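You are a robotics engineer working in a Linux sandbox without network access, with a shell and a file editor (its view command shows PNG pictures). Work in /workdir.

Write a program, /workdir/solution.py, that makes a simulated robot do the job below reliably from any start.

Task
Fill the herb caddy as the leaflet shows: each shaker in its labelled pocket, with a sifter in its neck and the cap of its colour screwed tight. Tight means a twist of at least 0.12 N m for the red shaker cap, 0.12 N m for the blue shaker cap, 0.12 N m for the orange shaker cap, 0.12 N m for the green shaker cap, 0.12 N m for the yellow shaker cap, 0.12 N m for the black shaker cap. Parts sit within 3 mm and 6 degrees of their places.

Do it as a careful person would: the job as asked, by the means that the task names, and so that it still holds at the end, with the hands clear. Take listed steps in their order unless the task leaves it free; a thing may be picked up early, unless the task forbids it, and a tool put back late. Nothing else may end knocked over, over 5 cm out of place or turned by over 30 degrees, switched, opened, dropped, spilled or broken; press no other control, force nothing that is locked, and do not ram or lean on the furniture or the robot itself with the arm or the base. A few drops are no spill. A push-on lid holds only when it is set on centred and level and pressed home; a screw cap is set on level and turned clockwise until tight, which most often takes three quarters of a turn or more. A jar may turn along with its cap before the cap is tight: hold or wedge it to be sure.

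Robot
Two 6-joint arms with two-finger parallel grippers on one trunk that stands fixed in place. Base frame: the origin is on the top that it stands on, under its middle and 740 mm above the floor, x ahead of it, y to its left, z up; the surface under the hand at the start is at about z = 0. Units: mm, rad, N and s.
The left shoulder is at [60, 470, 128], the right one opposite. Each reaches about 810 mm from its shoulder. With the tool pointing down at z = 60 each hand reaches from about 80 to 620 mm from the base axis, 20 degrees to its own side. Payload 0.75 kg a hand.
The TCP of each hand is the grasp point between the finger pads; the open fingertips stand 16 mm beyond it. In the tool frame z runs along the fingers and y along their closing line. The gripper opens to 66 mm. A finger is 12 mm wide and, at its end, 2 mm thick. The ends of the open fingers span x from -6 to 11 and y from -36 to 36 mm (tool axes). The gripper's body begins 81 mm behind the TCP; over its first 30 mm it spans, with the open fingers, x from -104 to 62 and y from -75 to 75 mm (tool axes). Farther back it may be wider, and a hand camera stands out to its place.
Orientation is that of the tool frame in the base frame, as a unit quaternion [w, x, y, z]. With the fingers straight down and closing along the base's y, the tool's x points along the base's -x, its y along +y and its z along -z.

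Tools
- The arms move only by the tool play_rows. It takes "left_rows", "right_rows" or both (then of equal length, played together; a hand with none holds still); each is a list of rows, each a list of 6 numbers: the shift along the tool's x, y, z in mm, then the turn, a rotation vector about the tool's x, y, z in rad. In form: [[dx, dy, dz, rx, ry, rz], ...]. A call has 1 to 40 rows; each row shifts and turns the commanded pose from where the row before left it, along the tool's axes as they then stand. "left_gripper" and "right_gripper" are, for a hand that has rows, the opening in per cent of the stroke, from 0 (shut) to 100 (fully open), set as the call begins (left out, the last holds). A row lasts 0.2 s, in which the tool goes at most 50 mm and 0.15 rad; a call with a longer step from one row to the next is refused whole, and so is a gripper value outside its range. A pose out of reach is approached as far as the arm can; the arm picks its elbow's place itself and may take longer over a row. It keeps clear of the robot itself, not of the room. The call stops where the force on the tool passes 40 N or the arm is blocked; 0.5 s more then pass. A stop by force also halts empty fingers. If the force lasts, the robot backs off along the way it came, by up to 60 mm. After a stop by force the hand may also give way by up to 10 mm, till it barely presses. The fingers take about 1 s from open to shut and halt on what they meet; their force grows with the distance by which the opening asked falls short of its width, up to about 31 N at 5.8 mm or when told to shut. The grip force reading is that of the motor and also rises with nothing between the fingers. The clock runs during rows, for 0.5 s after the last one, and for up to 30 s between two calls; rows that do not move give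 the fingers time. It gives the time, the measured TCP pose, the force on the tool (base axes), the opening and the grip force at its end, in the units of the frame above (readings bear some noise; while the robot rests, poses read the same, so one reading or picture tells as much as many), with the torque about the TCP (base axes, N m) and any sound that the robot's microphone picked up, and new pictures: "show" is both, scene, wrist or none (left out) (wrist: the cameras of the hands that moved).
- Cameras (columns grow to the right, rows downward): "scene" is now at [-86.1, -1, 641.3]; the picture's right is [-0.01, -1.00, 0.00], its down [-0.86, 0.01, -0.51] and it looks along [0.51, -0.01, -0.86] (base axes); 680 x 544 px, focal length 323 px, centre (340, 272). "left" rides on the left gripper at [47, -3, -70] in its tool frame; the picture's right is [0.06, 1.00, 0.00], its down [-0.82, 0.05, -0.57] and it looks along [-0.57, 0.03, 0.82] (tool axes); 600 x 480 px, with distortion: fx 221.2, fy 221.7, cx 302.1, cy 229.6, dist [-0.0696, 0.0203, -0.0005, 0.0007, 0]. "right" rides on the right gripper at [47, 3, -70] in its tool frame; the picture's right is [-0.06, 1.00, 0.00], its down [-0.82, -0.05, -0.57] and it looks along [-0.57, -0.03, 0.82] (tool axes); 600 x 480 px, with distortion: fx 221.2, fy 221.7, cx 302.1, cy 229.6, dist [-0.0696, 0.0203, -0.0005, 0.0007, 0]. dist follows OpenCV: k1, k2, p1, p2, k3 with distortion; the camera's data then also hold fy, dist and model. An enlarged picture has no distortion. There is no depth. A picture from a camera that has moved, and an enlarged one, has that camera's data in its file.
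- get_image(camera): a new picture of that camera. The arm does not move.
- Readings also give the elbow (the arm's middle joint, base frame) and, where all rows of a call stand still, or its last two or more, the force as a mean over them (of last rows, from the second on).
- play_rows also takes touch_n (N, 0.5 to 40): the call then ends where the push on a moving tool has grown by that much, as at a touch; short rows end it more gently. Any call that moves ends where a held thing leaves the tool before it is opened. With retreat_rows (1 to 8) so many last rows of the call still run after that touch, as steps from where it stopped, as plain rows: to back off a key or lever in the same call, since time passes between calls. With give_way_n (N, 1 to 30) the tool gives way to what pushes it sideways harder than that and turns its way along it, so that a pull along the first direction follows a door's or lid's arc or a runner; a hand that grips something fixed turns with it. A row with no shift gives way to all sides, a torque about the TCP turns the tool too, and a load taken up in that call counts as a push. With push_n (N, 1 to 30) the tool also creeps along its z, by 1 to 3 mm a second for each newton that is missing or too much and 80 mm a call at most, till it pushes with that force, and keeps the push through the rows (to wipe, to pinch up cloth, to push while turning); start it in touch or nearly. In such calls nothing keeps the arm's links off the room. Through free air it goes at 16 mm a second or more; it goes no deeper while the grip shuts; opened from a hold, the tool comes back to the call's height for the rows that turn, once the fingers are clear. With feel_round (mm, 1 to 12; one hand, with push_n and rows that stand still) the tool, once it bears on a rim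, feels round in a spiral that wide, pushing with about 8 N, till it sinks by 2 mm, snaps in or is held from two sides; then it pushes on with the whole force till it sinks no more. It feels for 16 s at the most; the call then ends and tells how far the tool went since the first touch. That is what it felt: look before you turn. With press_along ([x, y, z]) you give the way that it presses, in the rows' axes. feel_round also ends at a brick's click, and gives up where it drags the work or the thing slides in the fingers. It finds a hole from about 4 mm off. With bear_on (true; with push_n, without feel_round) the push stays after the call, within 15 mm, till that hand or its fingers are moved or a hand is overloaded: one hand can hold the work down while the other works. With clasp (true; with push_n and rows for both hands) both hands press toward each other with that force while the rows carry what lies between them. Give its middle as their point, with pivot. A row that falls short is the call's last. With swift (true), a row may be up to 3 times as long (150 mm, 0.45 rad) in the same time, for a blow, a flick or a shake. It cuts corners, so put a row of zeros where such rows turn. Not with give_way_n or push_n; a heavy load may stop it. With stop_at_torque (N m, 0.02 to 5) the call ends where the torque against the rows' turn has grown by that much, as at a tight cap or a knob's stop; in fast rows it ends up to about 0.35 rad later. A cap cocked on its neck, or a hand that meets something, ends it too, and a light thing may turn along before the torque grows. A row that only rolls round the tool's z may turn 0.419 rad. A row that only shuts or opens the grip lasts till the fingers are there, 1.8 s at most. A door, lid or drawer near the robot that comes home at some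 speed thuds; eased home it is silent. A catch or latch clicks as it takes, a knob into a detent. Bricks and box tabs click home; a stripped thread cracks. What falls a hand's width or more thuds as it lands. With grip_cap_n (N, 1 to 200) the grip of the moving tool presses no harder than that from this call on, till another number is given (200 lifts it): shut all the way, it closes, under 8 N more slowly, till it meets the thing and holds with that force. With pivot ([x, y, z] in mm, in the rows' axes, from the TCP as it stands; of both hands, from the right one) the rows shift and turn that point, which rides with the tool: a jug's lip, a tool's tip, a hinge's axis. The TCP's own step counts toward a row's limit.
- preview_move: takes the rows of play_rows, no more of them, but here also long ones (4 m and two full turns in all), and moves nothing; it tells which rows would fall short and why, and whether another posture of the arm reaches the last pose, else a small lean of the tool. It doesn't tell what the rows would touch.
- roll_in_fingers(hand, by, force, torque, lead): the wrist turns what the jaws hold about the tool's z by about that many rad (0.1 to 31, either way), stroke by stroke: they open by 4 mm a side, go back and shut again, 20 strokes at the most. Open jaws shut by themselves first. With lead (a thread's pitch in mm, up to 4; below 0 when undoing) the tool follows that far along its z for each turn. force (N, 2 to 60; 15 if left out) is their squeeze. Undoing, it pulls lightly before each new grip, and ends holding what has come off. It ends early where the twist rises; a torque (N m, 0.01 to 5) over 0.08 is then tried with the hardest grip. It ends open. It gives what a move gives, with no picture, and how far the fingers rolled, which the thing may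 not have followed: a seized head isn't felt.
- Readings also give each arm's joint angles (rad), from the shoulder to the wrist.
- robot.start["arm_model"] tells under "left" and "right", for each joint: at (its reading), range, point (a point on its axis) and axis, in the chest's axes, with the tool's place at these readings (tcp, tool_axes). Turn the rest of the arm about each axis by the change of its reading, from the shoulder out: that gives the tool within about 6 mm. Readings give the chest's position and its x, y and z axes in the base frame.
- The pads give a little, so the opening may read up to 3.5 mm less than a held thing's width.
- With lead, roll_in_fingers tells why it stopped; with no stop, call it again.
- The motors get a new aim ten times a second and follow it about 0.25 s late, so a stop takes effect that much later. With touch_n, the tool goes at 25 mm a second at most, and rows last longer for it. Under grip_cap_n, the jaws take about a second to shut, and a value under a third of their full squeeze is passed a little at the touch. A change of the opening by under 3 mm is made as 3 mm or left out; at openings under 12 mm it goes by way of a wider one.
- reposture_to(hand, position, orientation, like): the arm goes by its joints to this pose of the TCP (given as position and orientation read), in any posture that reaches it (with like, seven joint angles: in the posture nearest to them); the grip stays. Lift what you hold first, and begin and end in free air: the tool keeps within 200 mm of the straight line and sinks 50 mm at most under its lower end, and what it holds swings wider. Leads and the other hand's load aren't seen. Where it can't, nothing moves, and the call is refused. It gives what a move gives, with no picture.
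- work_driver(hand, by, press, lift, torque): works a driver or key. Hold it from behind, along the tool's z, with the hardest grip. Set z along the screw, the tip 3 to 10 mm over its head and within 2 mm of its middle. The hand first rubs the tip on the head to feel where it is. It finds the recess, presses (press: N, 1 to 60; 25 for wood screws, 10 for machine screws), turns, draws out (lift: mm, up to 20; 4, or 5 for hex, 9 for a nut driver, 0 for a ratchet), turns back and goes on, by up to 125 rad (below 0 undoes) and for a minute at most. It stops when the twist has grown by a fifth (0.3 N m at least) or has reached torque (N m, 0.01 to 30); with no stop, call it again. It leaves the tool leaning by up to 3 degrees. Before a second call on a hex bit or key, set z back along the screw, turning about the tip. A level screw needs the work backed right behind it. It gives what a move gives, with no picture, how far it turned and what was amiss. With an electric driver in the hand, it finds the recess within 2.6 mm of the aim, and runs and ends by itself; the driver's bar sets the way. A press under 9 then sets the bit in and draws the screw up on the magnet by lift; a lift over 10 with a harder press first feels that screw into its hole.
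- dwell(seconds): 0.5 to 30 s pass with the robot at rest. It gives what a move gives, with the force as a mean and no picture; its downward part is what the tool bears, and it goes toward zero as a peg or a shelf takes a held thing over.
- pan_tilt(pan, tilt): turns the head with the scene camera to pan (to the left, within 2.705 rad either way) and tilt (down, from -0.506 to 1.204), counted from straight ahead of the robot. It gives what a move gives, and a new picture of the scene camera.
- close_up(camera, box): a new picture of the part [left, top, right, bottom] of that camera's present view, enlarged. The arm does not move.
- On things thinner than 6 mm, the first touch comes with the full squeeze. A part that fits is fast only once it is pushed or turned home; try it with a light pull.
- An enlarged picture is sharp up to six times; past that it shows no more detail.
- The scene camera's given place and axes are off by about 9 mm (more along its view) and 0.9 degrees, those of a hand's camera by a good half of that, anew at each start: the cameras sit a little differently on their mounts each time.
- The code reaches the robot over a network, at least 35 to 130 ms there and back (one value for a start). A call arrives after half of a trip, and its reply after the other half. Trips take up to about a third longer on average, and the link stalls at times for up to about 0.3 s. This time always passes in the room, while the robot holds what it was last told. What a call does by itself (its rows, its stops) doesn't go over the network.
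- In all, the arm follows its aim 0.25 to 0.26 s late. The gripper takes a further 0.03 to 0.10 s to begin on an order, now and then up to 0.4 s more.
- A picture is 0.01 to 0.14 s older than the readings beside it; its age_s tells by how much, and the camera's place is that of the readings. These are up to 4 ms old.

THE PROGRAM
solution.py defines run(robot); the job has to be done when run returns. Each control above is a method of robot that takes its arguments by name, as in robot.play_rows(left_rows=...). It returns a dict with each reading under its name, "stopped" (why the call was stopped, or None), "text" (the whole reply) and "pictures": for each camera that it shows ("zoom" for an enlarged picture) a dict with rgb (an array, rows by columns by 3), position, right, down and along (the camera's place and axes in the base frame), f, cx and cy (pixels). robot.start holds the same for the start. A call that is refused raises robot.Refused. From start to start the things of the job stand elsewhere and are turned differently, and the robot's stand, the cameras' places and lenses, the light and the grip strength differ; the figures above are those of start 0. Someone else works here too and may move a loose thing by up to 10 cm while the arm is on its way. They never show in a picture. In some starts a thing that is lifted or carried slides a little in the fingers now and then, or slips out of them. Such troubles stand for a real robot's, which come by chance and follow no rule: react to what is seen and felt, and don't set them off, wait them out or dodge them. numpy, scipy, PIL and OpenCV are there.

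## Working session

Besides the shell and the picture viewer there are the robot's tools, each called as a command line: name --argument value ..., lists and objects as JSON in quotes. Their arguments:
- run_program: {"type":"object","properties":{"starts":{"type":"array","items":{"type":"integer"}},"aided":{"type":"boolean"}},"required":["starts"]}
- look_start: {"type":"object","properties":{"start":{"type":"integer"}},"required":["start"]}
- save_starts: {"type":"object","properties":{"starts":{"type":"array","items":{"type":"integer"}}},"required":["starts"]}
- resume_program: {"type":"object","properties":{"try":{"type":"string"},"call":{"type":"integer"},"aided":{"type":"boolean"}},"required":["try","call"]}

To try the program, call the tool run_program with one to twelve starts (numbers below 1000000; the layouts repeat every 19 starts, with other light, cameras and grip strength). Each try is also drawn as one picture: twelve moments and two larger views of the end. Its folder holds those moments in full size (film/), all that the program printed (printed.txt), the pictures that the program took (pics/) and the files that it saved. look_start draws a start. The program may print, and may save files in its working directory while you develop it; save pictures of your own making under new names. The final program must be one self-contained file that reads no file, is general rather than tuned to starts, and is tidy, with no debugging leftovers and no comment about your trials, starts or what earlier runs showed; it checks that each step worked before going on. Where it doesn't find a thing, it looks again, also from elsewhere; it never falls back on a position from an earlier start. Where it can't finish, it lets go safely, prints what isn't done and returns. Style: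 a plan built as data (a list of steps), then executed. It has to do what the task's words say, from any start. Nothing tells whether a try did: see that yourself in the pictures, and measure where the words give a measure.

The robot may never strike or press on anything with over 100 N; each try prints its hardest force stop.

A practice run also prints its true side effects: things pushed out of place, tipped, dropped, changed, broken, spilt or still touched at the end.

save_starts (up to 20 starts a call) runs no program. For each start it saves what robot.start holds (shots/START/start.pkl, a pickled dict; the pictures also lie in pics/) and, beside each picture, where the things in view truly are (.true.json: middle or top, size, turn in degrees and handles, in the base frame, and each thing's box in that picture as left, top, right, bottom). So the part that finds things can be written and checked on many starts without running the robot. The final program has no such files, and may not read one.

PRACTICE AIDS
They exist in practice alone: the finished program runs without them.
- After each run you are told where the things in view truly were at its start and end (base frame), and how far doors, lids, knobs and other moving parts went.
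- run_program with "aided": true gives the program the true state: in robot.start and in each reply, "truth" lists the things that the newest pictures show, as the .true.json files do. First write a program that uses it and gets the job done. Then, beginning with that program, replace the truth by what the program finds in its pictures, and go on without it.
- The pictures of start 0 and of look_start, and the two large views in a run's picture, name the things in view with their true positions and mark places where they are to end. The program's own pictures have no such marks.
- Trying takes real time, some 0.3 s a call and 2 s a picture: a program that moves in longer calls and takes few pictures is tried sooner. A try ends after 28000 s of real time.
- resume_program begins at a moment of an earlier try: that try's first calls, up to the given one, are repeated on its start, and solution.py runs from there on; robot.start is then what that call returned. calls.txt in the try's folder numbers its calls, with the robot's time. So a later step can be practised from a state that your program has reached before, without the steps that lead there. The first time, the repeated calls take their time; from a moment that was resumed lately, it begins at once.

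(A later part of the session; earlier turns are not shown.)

```bash
cd /workdir && wc -l src/*.py && cat src/p1_geometry.py && cat dev/build.sh dev/head.py dev/full.py
```

```text
  147 src/p1_geometry.py
  547 src/p2_vision.py
  336 src/p3_arm.py
  311 src/p4_bench.py
  240 src/p5_work.py
  311 src/p6_job.py
 1892 total
"""Fills the herb caddy as its leaflet shows: shakers, then sifters, then caps.

Lengths are in mm and angles in rad.  A pose is a 4 x 4 matrix.  The world frame is the
base frame as the scene camera sees it; both arms are calibrated to it on the caddy's labels.
"""
import copy
from collections import namedtuple

import cv2
import numpy as np
from scipy.optimize import least_squares
from scipy.spatial.transform import Rotation

# ------------------------------------------------------------------ the things

# The leaflet's view from above: each pocket's middle in the caddy's frame.
POCKETS = {"green": (-76, 48), "red": (0, 48), "orange": (76, 48),
           "yellow": (-76, -34), "black": (0, -34), "blue": (76, -34)}
CADDY_HALF, CADDY_TOP, POCKET_FLOOR = np.array([120.0, 85.0]), 34.0, 12.0
LABEL_HALF, LABEL_SHIFT = np.array([28.0, 8.0]), np.array([0.0, -38.0])
SHAKER_HALF, SHAKER_TOP, SHAKER_CORNER, BAND = 21.15, 74.0, 7.2, (26.4, 52.4)
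HERB_HALF, HERB_CORNER, HERB_FOOT, HERB_TOP = 18.6, 7.5, 4.5, 55.4
SIFTER_RADIUS, SIFTER_TOP, SIFTER_BEVEL = 17.8, 14.0, 1.1
HOLE_RADIUS, HOLE_RING, PLATE, PLUG_RADIUS, PLUG_BORE, PLUG_TOP = 2.0, 8.43, 2.0, 14.0, 12.4, 6.0
CAP_RADIUS, CAP_BORE, CAP_TOP, CAP_BEVEL, THREAD_PITCH = 21.9, 19.5, 22.4, 1.5, 4.0
# How high a sifter's foot stands in its shaker; a cap meets the thread at the same height.
NECK = 68.0


class Trouble(Exception):
    """A step cannot be finished."""


# ------------------------------------------------------------------ geometry

UP = np.array([0.0, 0.0, 1.0])
DOWN = np.diag([-1.0, 1.0, -1.0])


def turn(vector):
    return Rotation.from_rotvec(vector).as_matrix()


def turn_of(rotation):
    return Rotation.from_matrix(rotation).as_rotvec()


def pose(rotation=None, place=(0, 0, 0)):
    T = np.eye(4)
    if rotation is not None:
        T[:3, :3] = rotation
    T[:3, 3] = place
    return T


def inverse(T):
    return pose(T[:3, :3].T, -T[:3, :3].T @ T[:3, 3])


def carried(T, points):
    return np.asarray(points, float) @ T[:3, :3].T + T[:3, 3]


def nudge(step):
    """The pose given by a shift and a rotation vector."""
    return pose(turn(step[3:]), step[:3])


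def nudge_of(T):
    return np.r_[T[:3, 3], turn_of(T[:3, :3])]


def shifted(T, by):
    return pose(None, by) @ T


def raised(T, z):
    """The same pose, at this height at least."""
    return shifted(T, max(z - T[2, 3], 0) * UP)


def way_between(T, target):
    """The shift and the turn, in world axes, that lead from one pose to another."""
    return np.r_[target[:3, 3] - T[:3, 3], turn_of(target[:3, :3] @ T[:3, :3].T)]


def standing(place, yaw=0.0):
    """The pose of an upright thing whose foot is at this place."""
    return pose(turn(yaw * UP), place)


def pointing_down(place, yaw):
    """A vertical tool pose; its camera looks along the heading yaw."""
    return pose(turn(yaw * UP) @ DOWN, place)


def yaw_of(T):
    """The heading of a thing, or of a tool that points down."""
    return float(np.arctan2(-T[0, 1], T[1, 1]))


def tilt_of(T):
    return float(np.arccos(np.clip(abs(T[2, 2]), 0, 1)))


def slant_of(T):
    """How far a thing is from upright; pi when it is upside down."""
    return float(np.arccos(np.clip(T[2, 2], -1, 1)))


def about(point, rotation):
    """The motion that turns things round a point."""
    return pose(rotation, point - rotation @ point)


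def wrapped(angle, period=2 * np.pi):
    return (angle + period / 2) % period - period / 2


def heading(angle):
    """Level unit vectors for one angle or for many."""
    angle = np.asarray(angle, float)
    return np.stack([np.cos(angle), np.sin(angle), 0 * angle], -1)


def bearing(vector):
    return float(np.arctan2(vector[1], vector[0]))


def apart(a, b):
    """The level distance between places."""
    return np.linalg.norm(np.asarray(a)[..., :2] - np.asarray(b)[..., :2], axis=-1)


def at_height(flat, z):
    flat = np.asarray(flat, float)[..., :2]
    return np.concatenate([flat, np.full(flat.shape[:-1] + (1,), z)], -1)


def grid(xs, ys):
    return np.stack(np.meshgrid(xs, ys, indexing="ij"), -1).astype(float)


def ramp(value, low, high):
    return np.clip((value - low) / (high - low), 0, 1)


#!/bin/bash
cd /workdir
python3 - "$@" <<'P'
import sys,glob
parts=[open(f).read().strip('\n') for f in sorted(glob.glob('src/p*.py'))]
if len(sys.argv)>1: parts+=[open('dev/head.py').read()]+[open(f).read() for f in sys.argv[1:]]
open('solution.py','w').write('\n\n\n'.join(parts)+'\n')
P
python3 -m py_compile solution.py && wc -l solution.py
# ---- dev only
import sys, pickle, time as _time
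np.set_printoptions(precision=1, suppress=True, linewidth=200)
class Rec:
    def __init__(s, robot):
        s._r=robot; s.start=robot.start; s.Refused=robot.Refused; s.n=0; s.truth=robot.start.get('truth'); s.t=0; s.log=open('moves.txt','w',buffering=1); s.jl=open('joints.pkl','wb')
    def __getattr__(s,name):
        f=getattr(s._r,name)
        def g(**k):
            if s.n>1800: raise SystemExit('call cap')
            r=f(**k); s.n+=1
            if name in('get_image','close_up') and k['camera']!='scene' and s.n<40:
                print('keys',[a for a in r if 'joint' in a],file=s.log)
            if r.get('truth'):
                s.truth=r['truth']
            s.t=r.get('time',s.t)
            side=k.get('hand') or ('left' if 'left_rows' in k else 'right' if 'right_rows' in k else None)
            if side and name!='preview_move':
                rows=k.get(side+'_rows',[]); o={a:b for a,b in k.items() if not a.endswith('_rows') and a not in('hand','position','orientation','like')}
                snd=[(a,b) for a,b in r.items() if 'sound' in a or 'heard' in a]
                print(s.n,s.t,name[:4],side,len(rows),o,r[side+'_position'],'q7',r[side+'_joint angles'][6],'F',r[side+'_wrist_force'],'Mz',r[side+'_moment'][2],'op',r[side+'_opening'],r[side+'_grasp_force'],r['stopped'] or '',snd or '',file=s.log)
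                if 'feel_round' in k: print('    FEEL',s.n,[l for l in r['text'].split('\n') if 'touch' in l or 'felt' in l][:1])
                if r['stopped'] and 'stop_at_torque' not in k or snd: print('    !!',s.n,r['stopped'],snd)
            return r
        return g
def tr(robot,name): return [t for t in (robot.truth or []) if name in t['name']]
def deg(a): return np.round(np.degrees(a),2)
def ps(T): return '%s y%.1f t%.1f'%(T[:3,3],np.degrees(yaw_of(T)),np.degrees(tilt_of(T)))
def err(a,T): return np.round(way_between(T,a.tool)*[1,1,1,57.3,57.3,57.3],1)
def dump_state(b,name,step=None):
    robot=ROBOT
    d={k:v for k,v in b.__dict__.items() if k not in('robot','arms','loose','overview')}; d['mistaken']=[tuple(t) for t in d['mistaken']]; d['bumps']=[tuple(t) for t in d['bumps']]
    d=dict(own=d,step=step,call=robot.n+robot.base,start={k:v for k,v in robot.start0.items() if k!='truth'},loose=[tuple(t) for t in b.loose],overview=b.overview and {**b.overview.__dict__,'maps':{},'image':b.overview.image.astype('f2')},
           arms=[dict(errors=a.chain.errors,aim=a.aim,lag=a.lag,lost=a.lost,held=a.held and tuple(a.held),gains=a.gains,joints=a.joints,opening=a.opening) for a in b.arms])
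    pickle.dump(d,open(name+'.pkl','wb'))
def load_state(robot,path):
    d=pickle.load(open(path,'rb')); robot.start=robot.start0=d['start']; b=Job(robot); robot.base=d.get('call',0)
    b.__dict__.update(d.get('own') or {k:d[k] for k in('levelling','caddy','seated')}); b.loose=[Thing(*t) for t in d['loose']]; b.mistaken=[Thing(*t) for t in b.mistaken]; b.bumps=[Post(*t) for t in b.bumps]
    b.overview=View.__new__(View); b.overview.__dict__.update(d['overview']); b.overview.image=b.overview.image.astype('f4')
    for a,x in zip(b.arms,d['arms']):
        a.chain.errors=x.pop('errors'); h=x.pop('held'); a.__dict__.update(x); a.held=h and Thing(*h)
    return b,d.get('step')
def _save_fit(view,kind,colour,guess,within,doubt,f):
    pickle.dump(dict(kind=kind,colour=colour,guess=guess,within=within,doubt=doubt,fit=f and tuple(f),view={**view.__dict__,'maps':{},'image':view.image.clip(0,255).astype('u1'),'clear':view.clear.astype('u1')}),open('fit_%04d_%s.pkl'%(ROBOT.n,kind),'wb'))
def _wrap():
    global find_near
    inner=find_near
    def find_near(view,kind,colour,guess,within,doubt):
        f=inner(view,kind,colour,guess,within,doubt)
        if kind!='caddy' or f is None:
            print('      see',kind,colour,'w%d'%within,'NONE' if f is None else '%s s%.2f n%d'%(way_between(guess,f.pose)*[1,1,1,57.3,57.3,57.3],f.seen,f.count),'#%d'%ROBOT.n)
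            if f is None or f.seen<.62 or np.linalg.norm(way_between(guess,f.pose)[:3])>(3 if within<10 else 12): _save_fit(view,kind,colour,guess,within,doubt,f)
        return f
    def trace_(cls,name,after=None):
        fn=getattr(cls,name)
        def w(self,*a,**k):
            n=ROBOT.n; old=copy.copy(self.__dict__); r=fn(self,*a,**k)
            print('   ',name,after(self,old,r,*a) if after else '','#%d-%d'%(n,ROBOT.n)); return r
        setattr(cls,name,w)
    trace_(Bench,'check_caddy',lambda s,o,r,a:way_between(o['caddy'],s.caddy)[[0,1,2,5]]*[1,1,1,57.3])
    trace_(Bench,'seek_caddy',lambda s,o,r,a:ps(s.caddy))
    trace_(Bench,'check_held',lambda s,o,r,a:ps(a.held.pose)+' p%.0f'%np.degrees(pitch_of(a.held.pose)))
    trace_(Bench,'search',lambda s,o,r:s.missing())
    trace_(Bench,'survey',lambda s,o,r:(s.missing(),[(t.kind,t.colour,str(place_of(t)),round(np.degrees(slant_of(t.pose)))) for t in s.loose if slant_of(t.pose)>.04]))
    trace_(Bench,'examine',lambda s,o,r,a,t:(str(place_of(r[0])),'slant %.0f'%np.degrees(slant_of(r[0].pose))))
    trace_(Hands,'turning_place',lambda s,o,r,a:r)
    trace_(Hands,'touch_down',lambda s,o,r,a,t:(str(place_of(r)),'slant %.0f'%np.degrees(slant_of(r.pose)),'pitch %.0f'%np.degrees(pitch_of(a.held.pose)),str(err(a,t))))
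    trace_(Hands,'pick',lambda s,o,r,a,t:(a.side,t.kind,t.colour,ps(t.pose),a.opening))
    trace_(Hands,'set_down',lambda s,o,r,*a:ps(r.pose))
    trace_(Job,'best_slide',lambda s,o,r:(r,s.reach_to(np.array([s.pocket(c)[:3,3] for c in POCKETS])).max(),s.reach_to(np.array([s.pocket(c)[:3,3]+r for c in POCKETS])).max()))
    trace_(Job,'lower',lambda s,o,r,a,p,y:(r,str(way_between(p,a.tool@a.held.pose)[:5]*[1,1,1,57,57]),'r%.0f'%a.chain.radius(p[:3,3])))
    trace_(Job,'twist',lambda s,o,r,a,c:('TIGHT' if c in s.tight else 'loose','%.2f'%a.wrist))
    trace_(Job,'confirm',lambda s,o,r,a,k,c:ps(inverse(s.pocket(c))@r))
_wrap()
def _wrap2():
    inner=Arm.rows
    def rows(self,rows,opening=None,**o):
        before=self.joints.copy(); r=inner(self,rows,opening,**o); s=self.side
        pickle.dump(dict(n=ROBOT.n,side=s,aim=self.aim.copy(),before=before,joints=self.joints.copy(),lag=self.lag.copy(),lost=self.lost,held=self.held and self.held.kind,rows=len(rows),o=o,stopped=r['stopped'],
            F=r[s+'_wrist_force'],M=r[s+'_moment'],J=self.chain.forward(self.joints)[1],T=self.chain.forward(self.joints)[0],raw=np.array(r[s+'_joint angles'])[JOINTS],read=read_pose(r,s),Traw=self.chain.forward(np.array(r[s+'_joint angles'])[JOINTS])[0],elbow=r[s+'_elbow']),ROBOT.jl); ROBOT.jl.flush()
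        return r
    Arm.rows=rows
_wrap2()
def begin(robot):
    global ROBOT
    ROBOT=Rec(robot); ROBOT.start0=ROBOT.start; ROBOT.base=0; sys.stdout=open('out.txt','w',buffering=1); return ROBOT
def go(job,first=0,last=99):
    t0=_time.time()
    for i,step in list(enumerate(PLAN))[first:last]:
        print('STEP',i,step.words,'call',ROBOT.n+ROBOT.base,'t',ROBOT.t,'real %.0f'%(_time.time()-t0))
        if i: dump_state(job,'state_%02d'%i,i)
        if not carry_out(job,step):
            print('FAILED',step.words); carry_out(job,PLAN[-1]); return
        if i==0: print('  caddy',ps(job.caddy),'loose',len(job.loose))
    dump_state(job,'state_end',i+1); print('DONE call',ROBOT.n+ROBOT.base,'t',ROBOT.t,'real %.0f'%(_time.time()-t0))
def run(robot):
    robot=begin(robot); go(Job(robot))
```

```bash
cd /workdir && cat src/p2_vision.py
```

```text
# ------------------------------------------------------------------ pictures

TABLE_RGB = np.array([200.0, 175.0, 135.0])
# hue, its tolerance, least saturation
TINTS = {"red": (0, 10, 0.42), "orange": (25, 7, 0.58), "yellow": (51, 7, 0.55),
         "green": (128, 26, 0.25), "blue": (218, 16, 0.42)}


def hsv_of(rgb):
    flat = np.ascontiguousarray(rgb, np.float32).reshape(1, -1, 3) / 255
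    return np.moveaxis(cv2.cvtColor(flat, cv2.COLOR_RGB2HSV).reshape(np.shape(rgb)), -1, 0)


def likeness(kind, rgb):
    """How much each colour is of a kind, from 0 to 1."""
    if kind == "any":
        return np.ones(np.shape(rgb)[:-1])
    if kind.startswith("not "):
        return 1 - likeness(kind[4:], rgb)
    hue, saturation, value = hsv_of(rgb)

    def near(middle, tolerance):
        return ramp(-np.abs(wrapped(hue - middle, 360)), -1.6 * tolerance, -0.8 * tolerance)

    if kind == "black":
        return ramp(-value, -0.5, -0.4) * ramp(-saturation * value, -0.13, -0.09)
    if kind == "white":
        return ramp(-saturation, -0.25, -0.15) * ramp(value, 0.2, 0.3)
    if kind == "table":
        return np.maximum(likeness("wood", rgb), ramp(value, 0.86, 0.92) * ramp(-saturation, -0.3, -0.2))
    if kind == "wood":
        return (near(38, 11) * ramp(saturation, 0.13, 0.2) * ramp(-saturation, -0.72, -0.62)
                * ramp(value, 0.25, 0.35))
    middle, tolerance, least = TINTS[kind]
    return near(middle, tolerance) * ramp(saturation, least - 0.05, least + 0.08) * ramp(value, 0.1, 0.16)


def meeting(inner, outer, within, beyond):
    """How well the colours on the two sides of an edge are of the kinds expected there."""
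    if inner in ("dark", "bright"):
        rise = np.log((beyond.mean(-1) + 8) / (within.mean(-1) + 8))
        return ramp(rise if inner == "dark" else -rise, 0.05, 0.3)
    return likeness(inner, within) * likeness(outer, beyond)


def balance_of(rgb):
    """The gains that give the wood in a picture its standard colour; None if little wood shows."""
    some = rgb[::4, ::4].astype(np.float32)
    hue, saturation, value = hsv_of(some)
    wood = (hue > 20) & (hue < 70) & (saturation > 0.1) & (saturation < 0.55) & (value > 0.3) & (value < 0.97)
    return TABLE_RGB / np.median(some[wood], 0) if wood.mean() > 0.06 else None


def camera_pose(picture):
    u, _, v = np.linalg.svd(np.array([picture["right"], picture["down"], picture["along"]], float).T)
    return pose(u @ v, picture["position"])


class View:
    """A colour-balanced picture, its camera's pose, and a mask of what is known to be in the way."""

    def __init__(self, picture, camera, gains):
        raw = np.asarray(picture["rgb"], np.float32)
        self.image = raw * np.asarray(gains, np.float32)
        glare = ramp(raw.min(2, keepdims=True), 205, 240)
        self.image += glare * (self.image.max(2, keepdims=True) - self.image)
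        self.focal = np.array([picture["f"], picture.get("fy", picture["f"])], float)
        self.centre = np.array([picture["cx"], picture["cy"]], float) - 0.5
        self.distortion = picture.get("dist")
        self.camera = camera
        self.size = np.array(self.image.shape[1::-1])
        self.clear = np.ones(self.image.shape[:2], np.float32)
        self.maps = {}

    def pixels_of(self, local):
        """Pixels of points given in the camera's frame."""
        flat = local[..., :2] / np.maximum(local[..., 2:], 1.0)
        if self.distortion is not None:
            k1, k2, p1, p2, k3 = self.distortion
            x, y = np.moveaxis(np.clip(flat, -4, 4), -1, 0)
            r2 = np.minimum(x * x + y * y, 4.5)
            k = 1 + r2 * (k1 + r2 * (k2 + r2 * k3))
            flat = np.stack([x * k + 2 * p1 * x * y + p2 * (r2 + 2 * x * x),
                             y * k + p1 * (r2 + 2 * y * y) + 2 * p2 * x * y], -1)
        return np.clip(flat * self.focal + self.centre, -20000, 20000)

    def pixels(self, points):
        return self.pixels_of(carried(inverse(self.camera), points))

    def sample(self, pixels, image=None):
        image = self.image if image is None else image
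        flat = pixels.reshape(-1, 2).astype(np.float32)
        rows = np.vstack([flat, np.zeros((512 - len(flat) % 512, 2), np.float32)]).reshape(-1, 512, 2)
        values = cv2.remap(image, rows, None, cv2.INTER_LINEAR, borderMode=cv2.BORDER_CONSTANT)
        return values.reshape((-1,) + image.shape[2:])[:len(flat)].reshape(pixels.shape[:-1] + image.shape[2:])

    def share(self, kind, points):
        """How much the picture shows this kind of colour at each point."""
        if kind not in self.maps:
            self.maps[kind] = likeness(kind, cv2.GaussianBlur(self.image, (0, 0), 0.7)).astype(np.float32)
        pixels = self.pixels(points)
        return self.sample(pixels, self.maps[kind]) * self.sample(pixels, self.clear)

    def shows(self, points):
        return self.sample(self.pixels(points), self.clear) > 0.99

    def without(self, bodies):
        """The same view with convex bodies, each given by points, masked."""
        view = copy.copy(self)
        view.clear = self.clear.copy()
        for points in bodies:
            local = carried(inverse(self.camera), points)
            if local[:, 2].min() > 3:
                hull = cv2.convexHull(np.round(self.pixels_of(local)).astype(np.int32))
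                cv2.fillConvexPoly(view.clear, hull, 0)
                cv2.polylines(view.clear, [hull], True, 0, 5)
        return view

    def box_round(self, points):
        """The part of the picture that holds these points, as close_up takes it."""
        pixels = self.pixels(points).reshape(-1, 2)
        low, high = np.clip(pixels.min(0), 0, self.size - 20), np.clip(pixels.max(0), 20, self.size)
        return [int(low[0]), int(low[1]), int(np.ceil(high[0])), int(np.ceil(high[1]))]


# ------------------------------------------------------------------ outlines

# Points on an edge, its direction there, a direction to its outer side, the colours on both sides.
Edge = namedtuple("Edge", "points along out inner outer")


def circle(radius, z, count=40):
    out = heading(np.arange(count) * 2 * np.pi / count)
    return radius * out + z * UP, out


def rounded_square(half, corner, z):
    """Points round a square with round corners, and their outward normals."""
    straight = half - corner
    bend = heading(np.radians([15, 35, 55, 75]))
    side = np.array([[half, y, 0] for y in np.linspace(-straight, straight, 11)])
    points = np.vstack([side, [straight, straight, 0] + corner * bend])
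    out = np.vstack([np.tile([1.0, 0, 0], (len(side), 1)), bend])
    quarters = [turn(k * np.pi / 2 * UP).T for k in range(4)]
    return np.vstack([points @ q for q in quarters]) + z * UP, np.vstack([out @ q for q in quarters])


def facing(points, out, eye):
    """The cosine between a wall's normal and the way to the eye."""
    way = eye - points
    return np.sum(out * way, 1) / np.linalg.norm(way, axis=1)


def flanks(points, out, eye, heights, inner, outer):
    """The two upright edges along which a wall of this cross-section ends for the eye."""
    across = np.cross(UP, eye) / max(np.hypot(*eye[:2]), 1e-6)
    way = points[:, :2] - eye[:2]
    angle = np.arctan2(way @ across[:2], way @ -eye[:2] / max(np.hypot(*eye[:2]), 1e-6))
    if np.ptp(angle) > 2.2:
        return []
    ends = [angle.argmin(), angle.argmax()]
    return [Edge(at_height(points[i], 0) + np.outer(heights, UP), np.tile(UP, (len(heights), 1)),
                 np.tile(out[i], (len(heights), 1)), inner, outer) for i in ends]


def caddy_outline(eye, colour=None):
    edges = []
    for name, pocket in POCKETS.items():
        rim = ([(x, s * LABEL_HALF[1], 0, s) for s in (-1, 1) for x in np.linspace(-26, 26, 14)]
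               + [(s * LABEL_HALF[0], y, s, 0) for s in (-1, 1) for y in np.linspace(-6, 6, 6)])
        rim = np.array(rim, float)
        out = at_height(rim[:, 2:], 0)
        edges.append(Edge(at_height(rim[:, :2] + pocket + LABEL_SHIFT, CADDY_TOP),
                          np.cross(UP, out), out, name, "wood"))
    return edges


def shaker_outline(eye, colour):
    """The band's edges where it faces the eye, and the herbs: their top from above, their foot from the side."""
    sides = ("dark", "bright") if colour == "black" else (colour, "not " + colour)
    points, out = rounded_square(SHAKER_HALF, SHAKER_CORNER, 0)
    along = np.cross(UP, out)
    edges = flanks(points, out, eye, np.linspace(BAND[0] + 3, BAND[1] - 3, 8), *sides)
    for z, way in zip(BAND, (-UP, UP)):
        seen = facing(points + z * UP, out, eye) > 0.1
        edges.append(Edge(points[seen] + z * UP, along[seen], np.tile(way, (seen.sum(), 1)), *sides))
    if eye[2] - HERB_TOP < 0.6 * np.hypot(*eye[:2]):
        points = rounded_square(HERB_HALF, HERB_CORNER, HERB_FOOT)[0]
        seen = facing(points, out, eye) * np.sign(eye[2] - HERB_FOOT) > 0.1
        sides = ("dark", "bright") if colour == "black" else ("any", "any")
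        return [*edges, *flanks(points, out, eye, np.linspace(HERB_FOOT + 3, BAND[0] - 3, 6), *sides),
                Edge(points[seen], along[seen], np.tile(-UP, (seen.sum(), 1)), *sides)]
    seen = np.abs(facing(points + BAND[1] * UP, out, eye) + 0.14) < 0.14
    edges.append(Edge(points[seen] + BAND[1] * UP, along[seen], out[seen], "dark", "bright"))
    points, out = rounded_square(HERB_HALF, HERB_CORNER, HERB_TOP)
    seen = facing(points, out, eye) > -0.25
    return edges + [Edge(points[seen], along[seen], out[seen], "bright", "dark")]


def ring(radius, z, count, seen, rise, inner, outer):
    """The part of a circle that `seen` picks by its points and normals; `rise` tips its outer side up."""
    points, out = circle(radius, z, count)
    picked = seen(points, out)
    return Edge(points[picked], np.cross(UP, out[picked]), out[picked] + rise * UP, inner, outer)


def rim_outline(eye, radius, top, bevel, inner, outer, count):
    """A disc's bevelled rim: its silhouette, and the bevel's lower edge where the wall faces the eye."""
    if eye[2] < top:
        return [ring(radius - bevel / 2, top - bevel / 4, count, lambda *wall: facing(*wall, eye) > 0.05, 1, inner, outer)]
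    rim, out = circle(radius, top - bevel, count)
    near = facing(rim, out, eye)
    rim += np.where(facing(rim, out + UP, eye)[:, None] < 0, bevel * (UP - out), 0)
    return [Edge(points[seen], np.cross(UP, out[seen]), way[seen], inner, beyond) for points, seen, way, beyond
            in ((rim, near < 0, out, outer), (rim - bevel / 6 * out, near > 0.08, out - UP, "any"))]


def underside_outline(eye, radius, z, count, inner, outer):
    """The silhouette of a disc's lower edge."""
    side = np.sign(eye[2] - z)
    return ring(radius, z, count, lambda *wall: side * facing(*wall, eye) > 0.05, -1, inner, outer)


def mouth_outline(eye, radius, count):
    """The edge between a hollow's shadow and the bright rim round it, if the eye looks into it."""
    return ring(radius, 0, count, lambda points, out: points[:, 2] > eye[2], 0, "dark", "bright")


def sifter_outline(eye, colour=None):
    points, out = circle(HOLE_RADIUS, SIFTER_TOP - PLATE * (eye[2] < SIFTER_TOP), 10)
    points = (np.vstack([np.zeros(3), circle(HOLE_RING, 0, 6)[0]])[:, None] + points).reshape(-1, 3)
    out = np.tile(out, (7, 1))
    edges = rim_outline(eye, SIFTER_RADIUS, SIFTER_TOP, SIFTER_BEVEL, "white", "any", 32)
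    if eye[2] - SIFTER_TOP > 0.4 * np.hypot(*eye[:2]):
        return [Edge(points, np.cross(UP, out), out, "any", "white"), *edges]
    seen = apart(points + (eye - points) * points[:, 2:] / np.maximum(points[:, 2:] - eye[2], 1), np.zeros(2)) < PLUG_BORE - 1
    return [Edge(points[seen], np.cross(UP, out[seen]), out[seen], "any", "white"), *edges,
            underside_outline(eye, SIFTER_RADIUS, PLUG_TOP, 32, "white", "any"),
            underside_outline(eye, PLUG_RADIUS, 0, 32, "white", "any"), mouth_outline(eye, PLUG_BORE, 32)]


def cap_outline(eye, colour):
    sides = (colour, "not " + colour)
    return [*flanks(*circle(CAP_RADIUS, 0, 72), eye, np.linspace(3, CAP_TOP - 4, 6), *sides),
            underside_outline(eye, CAP_RADIUS, 0, 72, *sides), mouth_outline(eye, CAP_BORE, 48),
            *rim_outline(eye, CAP_RADIUS, CAP_TOP, CAP_BEVEL, *sides, 72)]


Kind = namedtuple("Kind", "outline top width symmetry")
KINDS = {"caddy": Kind(caddy_outline, CADDY_TOP, 2 * CADDY_HALF[0], 2 * np.pi),
         "shaker": Kind(shaker_outline, SHAKER_TOP, 2 * SHAKER_HALF, np.pi / 2),
         "sifter": Kind(sifter_outline, SIFTER_TOP, 2 * SIFTER_RADIUS, np.pi / 3),
         "cap": Kind(cap_outline, CAP_TOP, 2 * CAP_RADIUS, None)}


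def body_of(kind):
    """Points that span a thing, in its own frame."""
    if kind == "caddy":
        return np.vstack([at_height(grid([-1, 1], [-1, 1]).reshape(-1, 2) * CADDY_HALF, z) for z in (0, CADDY_TOP)])
    if kind == "shaker":
        return np.vstack([rounded_square(SHAKER_HALF, SHAKER_CORNER, z)[0] for z in (0, 64)]
                         + [circle(18, SHAKER_TOP, 16)[0]])
    if kind == "sifter":
        return np.vstack([circle(PLUG_RADIUS, 0, 24)[0]] + [circle(SIFTER_RADIUS, z, 24)[0] for z in (PLUG_TOP, SIFTER_TOP)])
    return np.vstack([circle(CAP_RADIUS, z, 24)[0] for z in (0, CAP_TOP)])


# ------------------------------------------------------------------ fitting an outline

# seen: the share of the edge points in view that were found; count: how many that is;
# firmness: the information that the picture gave on a nudge of the pose.
Fit = namedtuple("Fit", "pose seen count firmness")


def trace(view, T, edge, reach):
    """Looks across an edge, `reach` mm to each side, for where its two colours meet."""
    points = carried(T, edge.points)
    here = view.pixels(points)
    along = view.pixels(points + 0.1 * edge.along @ T[:3, :3].T) - here
    normal = along[:, ::-1] * [1, -1] / (np.linalg.norm(along, axis=1, keepdims=True) + 1e-9)
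    normal *= np.sign(np.sum(normal * (view.pixels(points + 0.1 * edge.out @ T[:3, :3].T) - here), 1))[:, None]
    scale = view.focal[0] / max(np.mean(carried(inverse(view.camera), points)[:, 2]), 20.0)
    span = max(reach * scale, 1.5)
    step = max(0.5, span / 24)
    side = int(np.ceil(max(1.5, 0.45 * scale) / step))
    half = int(np.ceil(span / step))
    offsets = step * np.arange(-half - side - 2, half + side + 3)
    across = here[:, None] + offsets[None, :, None] * normal[:, None]
    colours, clear = view.sample(across), view.sample(across, view.clear) > 0.99
    change = np.linalg.norm(np.gradient(colours, axis=1), axis=2)
    at = np.arange(side + 2, len(offsets) - side - 2)
    merit = (meeting(edge.inner, edge.outer, colours[:, at - side], colours[:, at + side])
             * clear[:, at - side] * clear[:, at + side]
             * (change[:, at] >= change[:, at - 1]) * (change[:, at] >= change[:, at + 1]))
    jump = np.linalg.norm(colours[:, at + side] - colours[:, at - side], axis=2)
    score = merit * np.minimum(jump, 50) * (1 - 0.5 * (offsets[at] / (span + step)) ** 2)
    best, rows = score.argmax(1), np.arange(len(points))
    peak = at[best][:, None] + np.arange(-2, 3)
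    weight = change[rows[:, None], peak] ** 2 + 1e-6
    offset = np.sum(weight * offsets[peak], 1) / weight.sum(1)
    found = (merit[rows, best] > 0.25) & (jump[rows, best] > 10)
    middle = len(offsets) // 2
    visible = clear[:, middle - side] & clear[:, middle + side]
    return here + offset[:, None] * normal, normal, found, visible, np.full(len(points), scale)


def fit_outline(view, kind, colour, guess, doubt, reaches):
    """Fits a thing's pose to its edges, looking for them ever nearer to where they are expected.

    doubt gives how far the pose may lie from the guess, as a nudge in the thing's own frame.
    """
    T, prior = guess, np.diag(1 / np.asarray(doubt, float) ** 2)
    for reach in reaches:
        edges = KINDS[kind].outline(carried(inverse(T), view.camera[:3, 3]), colour)
        traces = [(edge.points,) + trace(view, T, edge, reach) for edge in edges if len(edge.points)]
        points, target, normal, found, visible, scale = (np.concatenate(part) for part in zip(*traces))
        if found.sum() < 8:
            return Fit(guess, 0.0, 0, np.zeros((6, 6)))

        def misses(at):
            return np.sum((target - view.pixels(carried(at, points))) * normal, 1)

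        for _ in range(3):
            miss = misses(T)
            steps = np.diag([0.02] * 3 + [0.0004] * 3)
            slope = np.stack([(miss - misses(T @ nudge(step))) / step.sum() for step in steps], 1)
            noise = np.maximum(0.4, 0.12 * scale)
            spread = max(1.0, 1.2 * np.median(np.abs(miss / noise)[found]))
            weight = found / (1 + (miss / noise / spread / 2.5) ** 2) ** 2 / (noise * spread) ** 2
            weight *= min(1.0, 40 / found.sum())
            firmness = slope.T @ (slope * weight[:, None])
            pull = prior @ nudge_of(inverse(guess) @ T)
            T = T @ nudge(np.linalg.solve(firmness + prior, slope.T @ (weight * miss) - pull))
    good = found & (np.abs(misses(T)) < np.maximum(0.9, 0.45 * scale))
    return Fit(T, good.sum() / max(visible.sum(), good.sum(), 1), int(good.sum()), firmness)


# ------------------------------------------------------------------ finding things

def peaks(score, places, least, spacing, most):
    """The indices of the best scores that lie at least `spacing` apart."""
    order = np.argsort(-score, axis=None)[:4000]
    order = order[score.ravel()[order] > least]
    flat, chosen = places.reshape(-1, places.shape[-1]), []
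    while len(order) and len(chosen) < most:
        chosen.append(order[0])
        order = order[np.hypot(*(flat[order, :2] - flat[order[0], :2]).T) > spacing]
    return chosen


def spot_caddy(view, colour, low, high, foot):
    """Rough poses of the caddy: where labels of the right colours lie in bare wood."""
    cell, border = 2, 70
    places = grid(np.arange(low[0] - cell * border, high[0] + cell * border, cell),
                  np.arange(low[1] - cell * border, high[1] + cell * border, cell))
    maps = {kind: cv2.blur(view.share(kind, at_height(places, foot + CADDY_TOP)), (3, 3)) for kind in (*POCKETS, "wood")}
    inner = places[border:-border, border:-border]

    def layer(kind, offset):
        i, j = border + np.round(offset / cell).astype(int)
        return maps[kind][i:i + inner.shape[0], j:j + inner.shape[1]]

    yaws = np.radians(np.arange(0, 360, 4))
    scores = []
    for yaw in yaws:
        rotation, score = turn(yaw * UP)[:2, :2], 0
        for name, pocket in POCKETS.items():
            for x in (-22, 0, 22):
                middle = pocket + LABEL_SHIFT + [x, 0]
                ink = sum(layer(name, rotation @ (middle + [0, y])) for y in (-5, 5))
                wood = np.minimum(*(layer("wood", rotation @ (middle + [0, y])) for y in (-11, 11)))
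                score = score + ink * (0.2 + wood)
        scores.append(score)
    best, score = np.argmax(scores, 0), np.max(scores, 0)
    return [standing(at_height(inner.reshape(-1, 2)[i], foot), yaws[best.ravel()[i]])
            for i in peaks(score, inner, max(2.0, 0.6 * score.max()), 30, 3)]


def spot_shaker(view, colour, low, high, foot):
    """Rough poses of a shaker: where its band shows on the faces that are turned to the camera."""
    places = at_height(grid(np.arange(low[0], high[0], 3), np.arange(low[1], high[1], 3)).reshape(-1, 2), foot)
    way = view.camera[:3, 3] - places
    front = places + SHAKER_HALF * heading(np.arctan2(way[:, 1], way[:, 0]))
    places = places[sum(view.share(colour, front + z * UP) for z in (BAND[0] + 4, BAND[1] - 4)) > 1]
    if not len(places):
        return []
    yaws = np.radians(np.arange(0, 90, 10))
    points, out = (part[::2] for part in rounded_square(SHAKER_HALF, SHAKER_CORNER, 0))
    herbs = 0.5 if colour == "black" else -1
    layers = ((BAND[0] - 4, herbs), (BAND[0] + 3, 1), (BAND[1] - 3, 1), (BAND[1] + 5, herbs))
    scores = []
    for yaw in yaws:
        wall, normal = (part @ turn(yaw * UP).T for part in (points, out))
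        wall = places[:, None] + wall
        way = view.camera[:3, 3] - wall - np.mean(BAND) * UP
        slant = np.sum(way * normal, 2) / np.linalg.norm(way, axis=2)
        front, behind = ramp(slant, 0.05, 0.4), slant < 0.1
        band = sum(weight * view.share(colour, wall + z * UP) for z, weight in layers)
        beyond = 1 - view.share("not " + colour, wall + 4 * normal + BAND[1] * UP)
        scores.append(np.sum(band * front, 1) / (front.sum(1) + 1) / (2 + max(2 * herbs, 0))
                      - np.sum(beyond * behind, 1) / (behind.sum(1) + 1))
    best, score = np.argmax(scores, 0), np.max(scores, 0)
    return [standing(places[i], yaws[best[i]] + twist) for i in peaks(score, places, 0.2, 6, 8) for twist in (0, np.pi / 4)]


def spot_sifter(view, colour, low, high, foot):
    """Rough poses of sifters: where the pattern of holes shows in white."""
    cell, half = 0.7, 17
    places = grid(np.arange(low[0] - 12, high[0] + 12, cell), np.arange(low[1] - 12, high[1] + 12, cell))
    points = at_height(places, foot + SIFTER_TOP)
    rgb = cv2.GaussianBlur(view.sample(view.pixels(points)), (0, 0), 0.6)
    plate = cv2.medianBlur(np.clip(0.8 * rgb, 0, 255).astype(np.uint8), 13)
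    spots = np.minimum(np.linalg.norm(0.8 * rgb - plate, axis=2), 40).astype(np.float32)
    patch = grid(*[cell * np.arange(-half, half + 1)] * 2)
    yaws = np.radians(np.arange(0, 60, 7.5))
    scores = []
    for yaw in yaws:
        holes = np.vstack([np.zeros(3), HOLE_RING * heading(yaw + np.arange(6) * np.pi / 3)])[:, :2]
        pattern = 1 - ramp(np.linalg.norm(patch[:, :, None] - holes, axis=3).min(2), 1.3, 3.0)
        scores.append(cv2.matchTemplate(spots, pattern.astype(np.float32), cv2.TM_CCOEFF_NORMED))
    inner = np.s_[half:-half, half:-half]
    white = cv2.blur(view.share("white", points), (2 * half, 2 * half))[inner]
    best, score = np.argmax(scores, 0), np.max(scores, 0) * ramp(white, 0.3, 0.55)
    return [standing(at_height(places[inner].reshape(-1, 2)[i], foot), yaws[best.ravel()[i]])
            for i in peaks(score, places[inner], 0.5, 25, 12)]


def spot_cap(view, colour, low, high, foot):
    """Rough poses of a cap: where a disc of its colour ends on the side away from the camera."""
    places = at_height(grid(np.arange(low[0], high[0], 2), np.arange(low[1], high[1], 2)).reshape(-1, 2), foot)
    places = places[view.share(colour, places + CAP_TOP * UP) > 0.5]
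    if not len(places):
        return []
    disc = np.vstack([circle(18, CAP_TOP, 16)[0], circle(9, CAP_TOP, 6)[0]])
    away = places - view.camera[:3, 3]
    beyond = 26 * heading(np.arctan2(away[:, 1], away[:, 0])[:, None] + np.radians(np.arange(-100, 101, 20)))
    score = (view.share(colour, places[:, None] + disc).mean(1)
             - view.share(colour, places[:, None] + beyond + CAP_TOP * UP).mean(1))
    return [standing(places[i]) for i in peaks(score, places, 0.5, 25, 4)]


SPOTTERS = {"caddy": spot_caddy, "shaker": spot_shaker, "sifter": spot_sifter, "cap": spot_cap}
LEAST_SEEN = {"caddy": 0.45, "shaker": 0.48, "sifter": 0.6, "cap": 0.45}
# A thing that slants by more than this has fallen over.
LEANING = 0.45


def find(view, kind, colour, low, high, doubt, foot=2.0, guess=None):
    """Fits of the things of this kind that stand between two corners, the clearest first.

    A guess is tried as well, and gives the height and the tilt that the fits are drawn to.
    """
    reaches = (1.5, 1.2, 1, 0.8) if kind == "sifter" else (5, 4, 3, 2, 1.2, 0.8)
    roughs = [] if guess is not None and slant_of(guess) > LEANING else SPOTTERS[kind](view, colour, low, high, foot)
    if guess is not None:
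        roughs = [guess] + [like(guess, rough, KINDS[kind].symmetry) for rough in roughs]
    fits = [fit_outline(view, kind, colour, rough, doubt, reaches) for rough in roughs]
    return sorted((fit for fit in fits if fit.seen >= LEAST_SEEN[kind] and fit.count >= 20), key=clarity, reverse=True)


def clarity(fit):
    return fit.seen * np.sqrt(fit.count)


def backing(fit):
    return fit.seen * fit.count


def like(guess, rough, symmetry):
    """The guess, moved to a rough place and turned to the nearest match of its heading."""
    twist = wrapped(yaw_of(rough) - yaw_of(guess), symmetry) if symmetry else 0.0
    return pose(guess[:3, :3] @ turn(twist * UP), at_height(rough[:3, 3], guess[2, 3]))


def find_near(view, kind, colour, guess, within, doubt):
    """The clearest fit of a thing that is thought to be within some mm of a pose, or None."""
    place = guess[:3, 3]
    fits = find(view, kind, colour, place[:2] - within, place[:2] + within, doubt, place[2], guess)
    return fits[0] if fits else None


# ------------------------------------------------------------------ things that have fallen over

SLANTS = {"shaker": (20, 45, 70, 90, 110), "sifter": (25, 55, 90, 125, 155, 180), "cap": (25, 55, 90, 125, 155, 180)}


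def middle_of(kind, T):
    return carried(T, KINDS[kind].top / 2 * UP)


def bottom_of(kind, T):
    return carried(T, body_of(kind))[:, 2].min()


def resting(kind, rotation, place, floor):
    """The pose of a thing, so turned, with its middle over a place and its lowest point on a floor."""
    T = pose(rotation)
    return pose(rotation, at_height(place - middle_of(kind, T), floor - bottom_of(kind, T)))


def agreement(view, kind, colour, T, shifts):
    """How well the picture shows a thing's outline at this pose, for each of some shifts."""
    scores = []
    for edge in KINDS[kind].outline(carried(inverse(T), view.camera[:3, 3]), colour):
        within, beyond = (view.pixels(carried(T, edge.points + side * edge.out) + shifts[:, None]) for side in (-2, 2))
        if len(edge.points):
            within, beyond, clear = view.sample(within), view.sample(beyond), view.sample(within, view.clear)
            jump = ramp(np.linalg.norm(within - beyond, axis=2), 10, 40)
            scores.append(clear * jump * meeting(edge.inner, edge.outer, within, beyond))
    return np.hstack(scores).mean(1)


def right_way_round(view, T):
    """A lying shaker's pose, or that pose turned end for end: its herbs reach on from the band to its foot."""
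    front = heading(bearing(carried(inverse(T), view.camera[:3, 3])))

    def colours(offsets):
        spots = grid(np.arange(-12, 13, 2), np.mean(BAND) + np.asarray(offsets)).reshape(-1, 2)
        points = carried(T, 16 * front + spots[:, :1] * np.cross(UP, front) + spots[:, 1:] * UP)
        return np.log(view.sample(view.pixels(points)) + 10)

    def herb_share(side):
        change = colours(side * np.arange(26, 34)) - np.median(colours([-18, -16, 16, 18]), 0)
        return np.mean(ramp(-np.linalg.norm(3 * change - 2 * change.mean(1, keepdims=True), axis=1), -0.4, -0.1))

    return T if herb_share(-1) > herb_share(1) else T @ about(np.mean(BAND) * UP, turn([np.pi, 0, 0]))


def find_fallen(view, kind, colour, low, high, doubt, foot=2.0):
    """Fits of things of this kind that lie or lean between two corners, the best backed first."""
    places = at_height(grid(np.arange(low[0], high[0], 3), np.arange(low[1], high[1], 3)), foot + KINDS[kind].top / 2)
    blots = cv2.blur(view.share(colour or "white", places), (9, 9))
    if kind == "sifter":
        grey = np.log(view.sample(view.pixels(places)).mean(-1) + 10)
        blots *= ramp(cv2.blur(np.abs(cv2.Laplacian(grey, -1)), (7, 7)), 0.0, 0.4)
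    shifts = at_height(grid(*[np.arange(-15, 16, 2.5)] * 2).reshape(-1, 2), 0)
    fits = []
    for i in peaks(blots, places, 0.3, 25, 8):
        for slant in np.radians(SLANTS[kind]):
            roughs = [resting(kind, turn(yaw * UP) @ turn([0, slant, 0]), places.reshape(-1, 3)[i], foot)
                      for yaw in np.radians(np.arange(0, 360 if np.sin(slant) > 0.1 else 60, 15))]
            scores = np.array([agreement(view, kind, colour, T, shifts) for T in roughs])
            for k in np.argsort(-scores.max(1))[:3]:
                T = fit_outline(view, kind, colour, shifted(roughs[k], shifts[scores[k].argmax()]), doubt, (3, 2.5, 2)).pose
                T = right_way_round(view, T) if kind == "shaker" and slant_of(T) > 0.9 else T
                fits.append(fit_outline(view, kind, colour, T, doubt, (2, 1.5, 1.2, 0.8)))
    return sorted((fit for fit in fits if fit.seen >= 0.58 and fit.count >= 40), key=backing, reverse=True)
```

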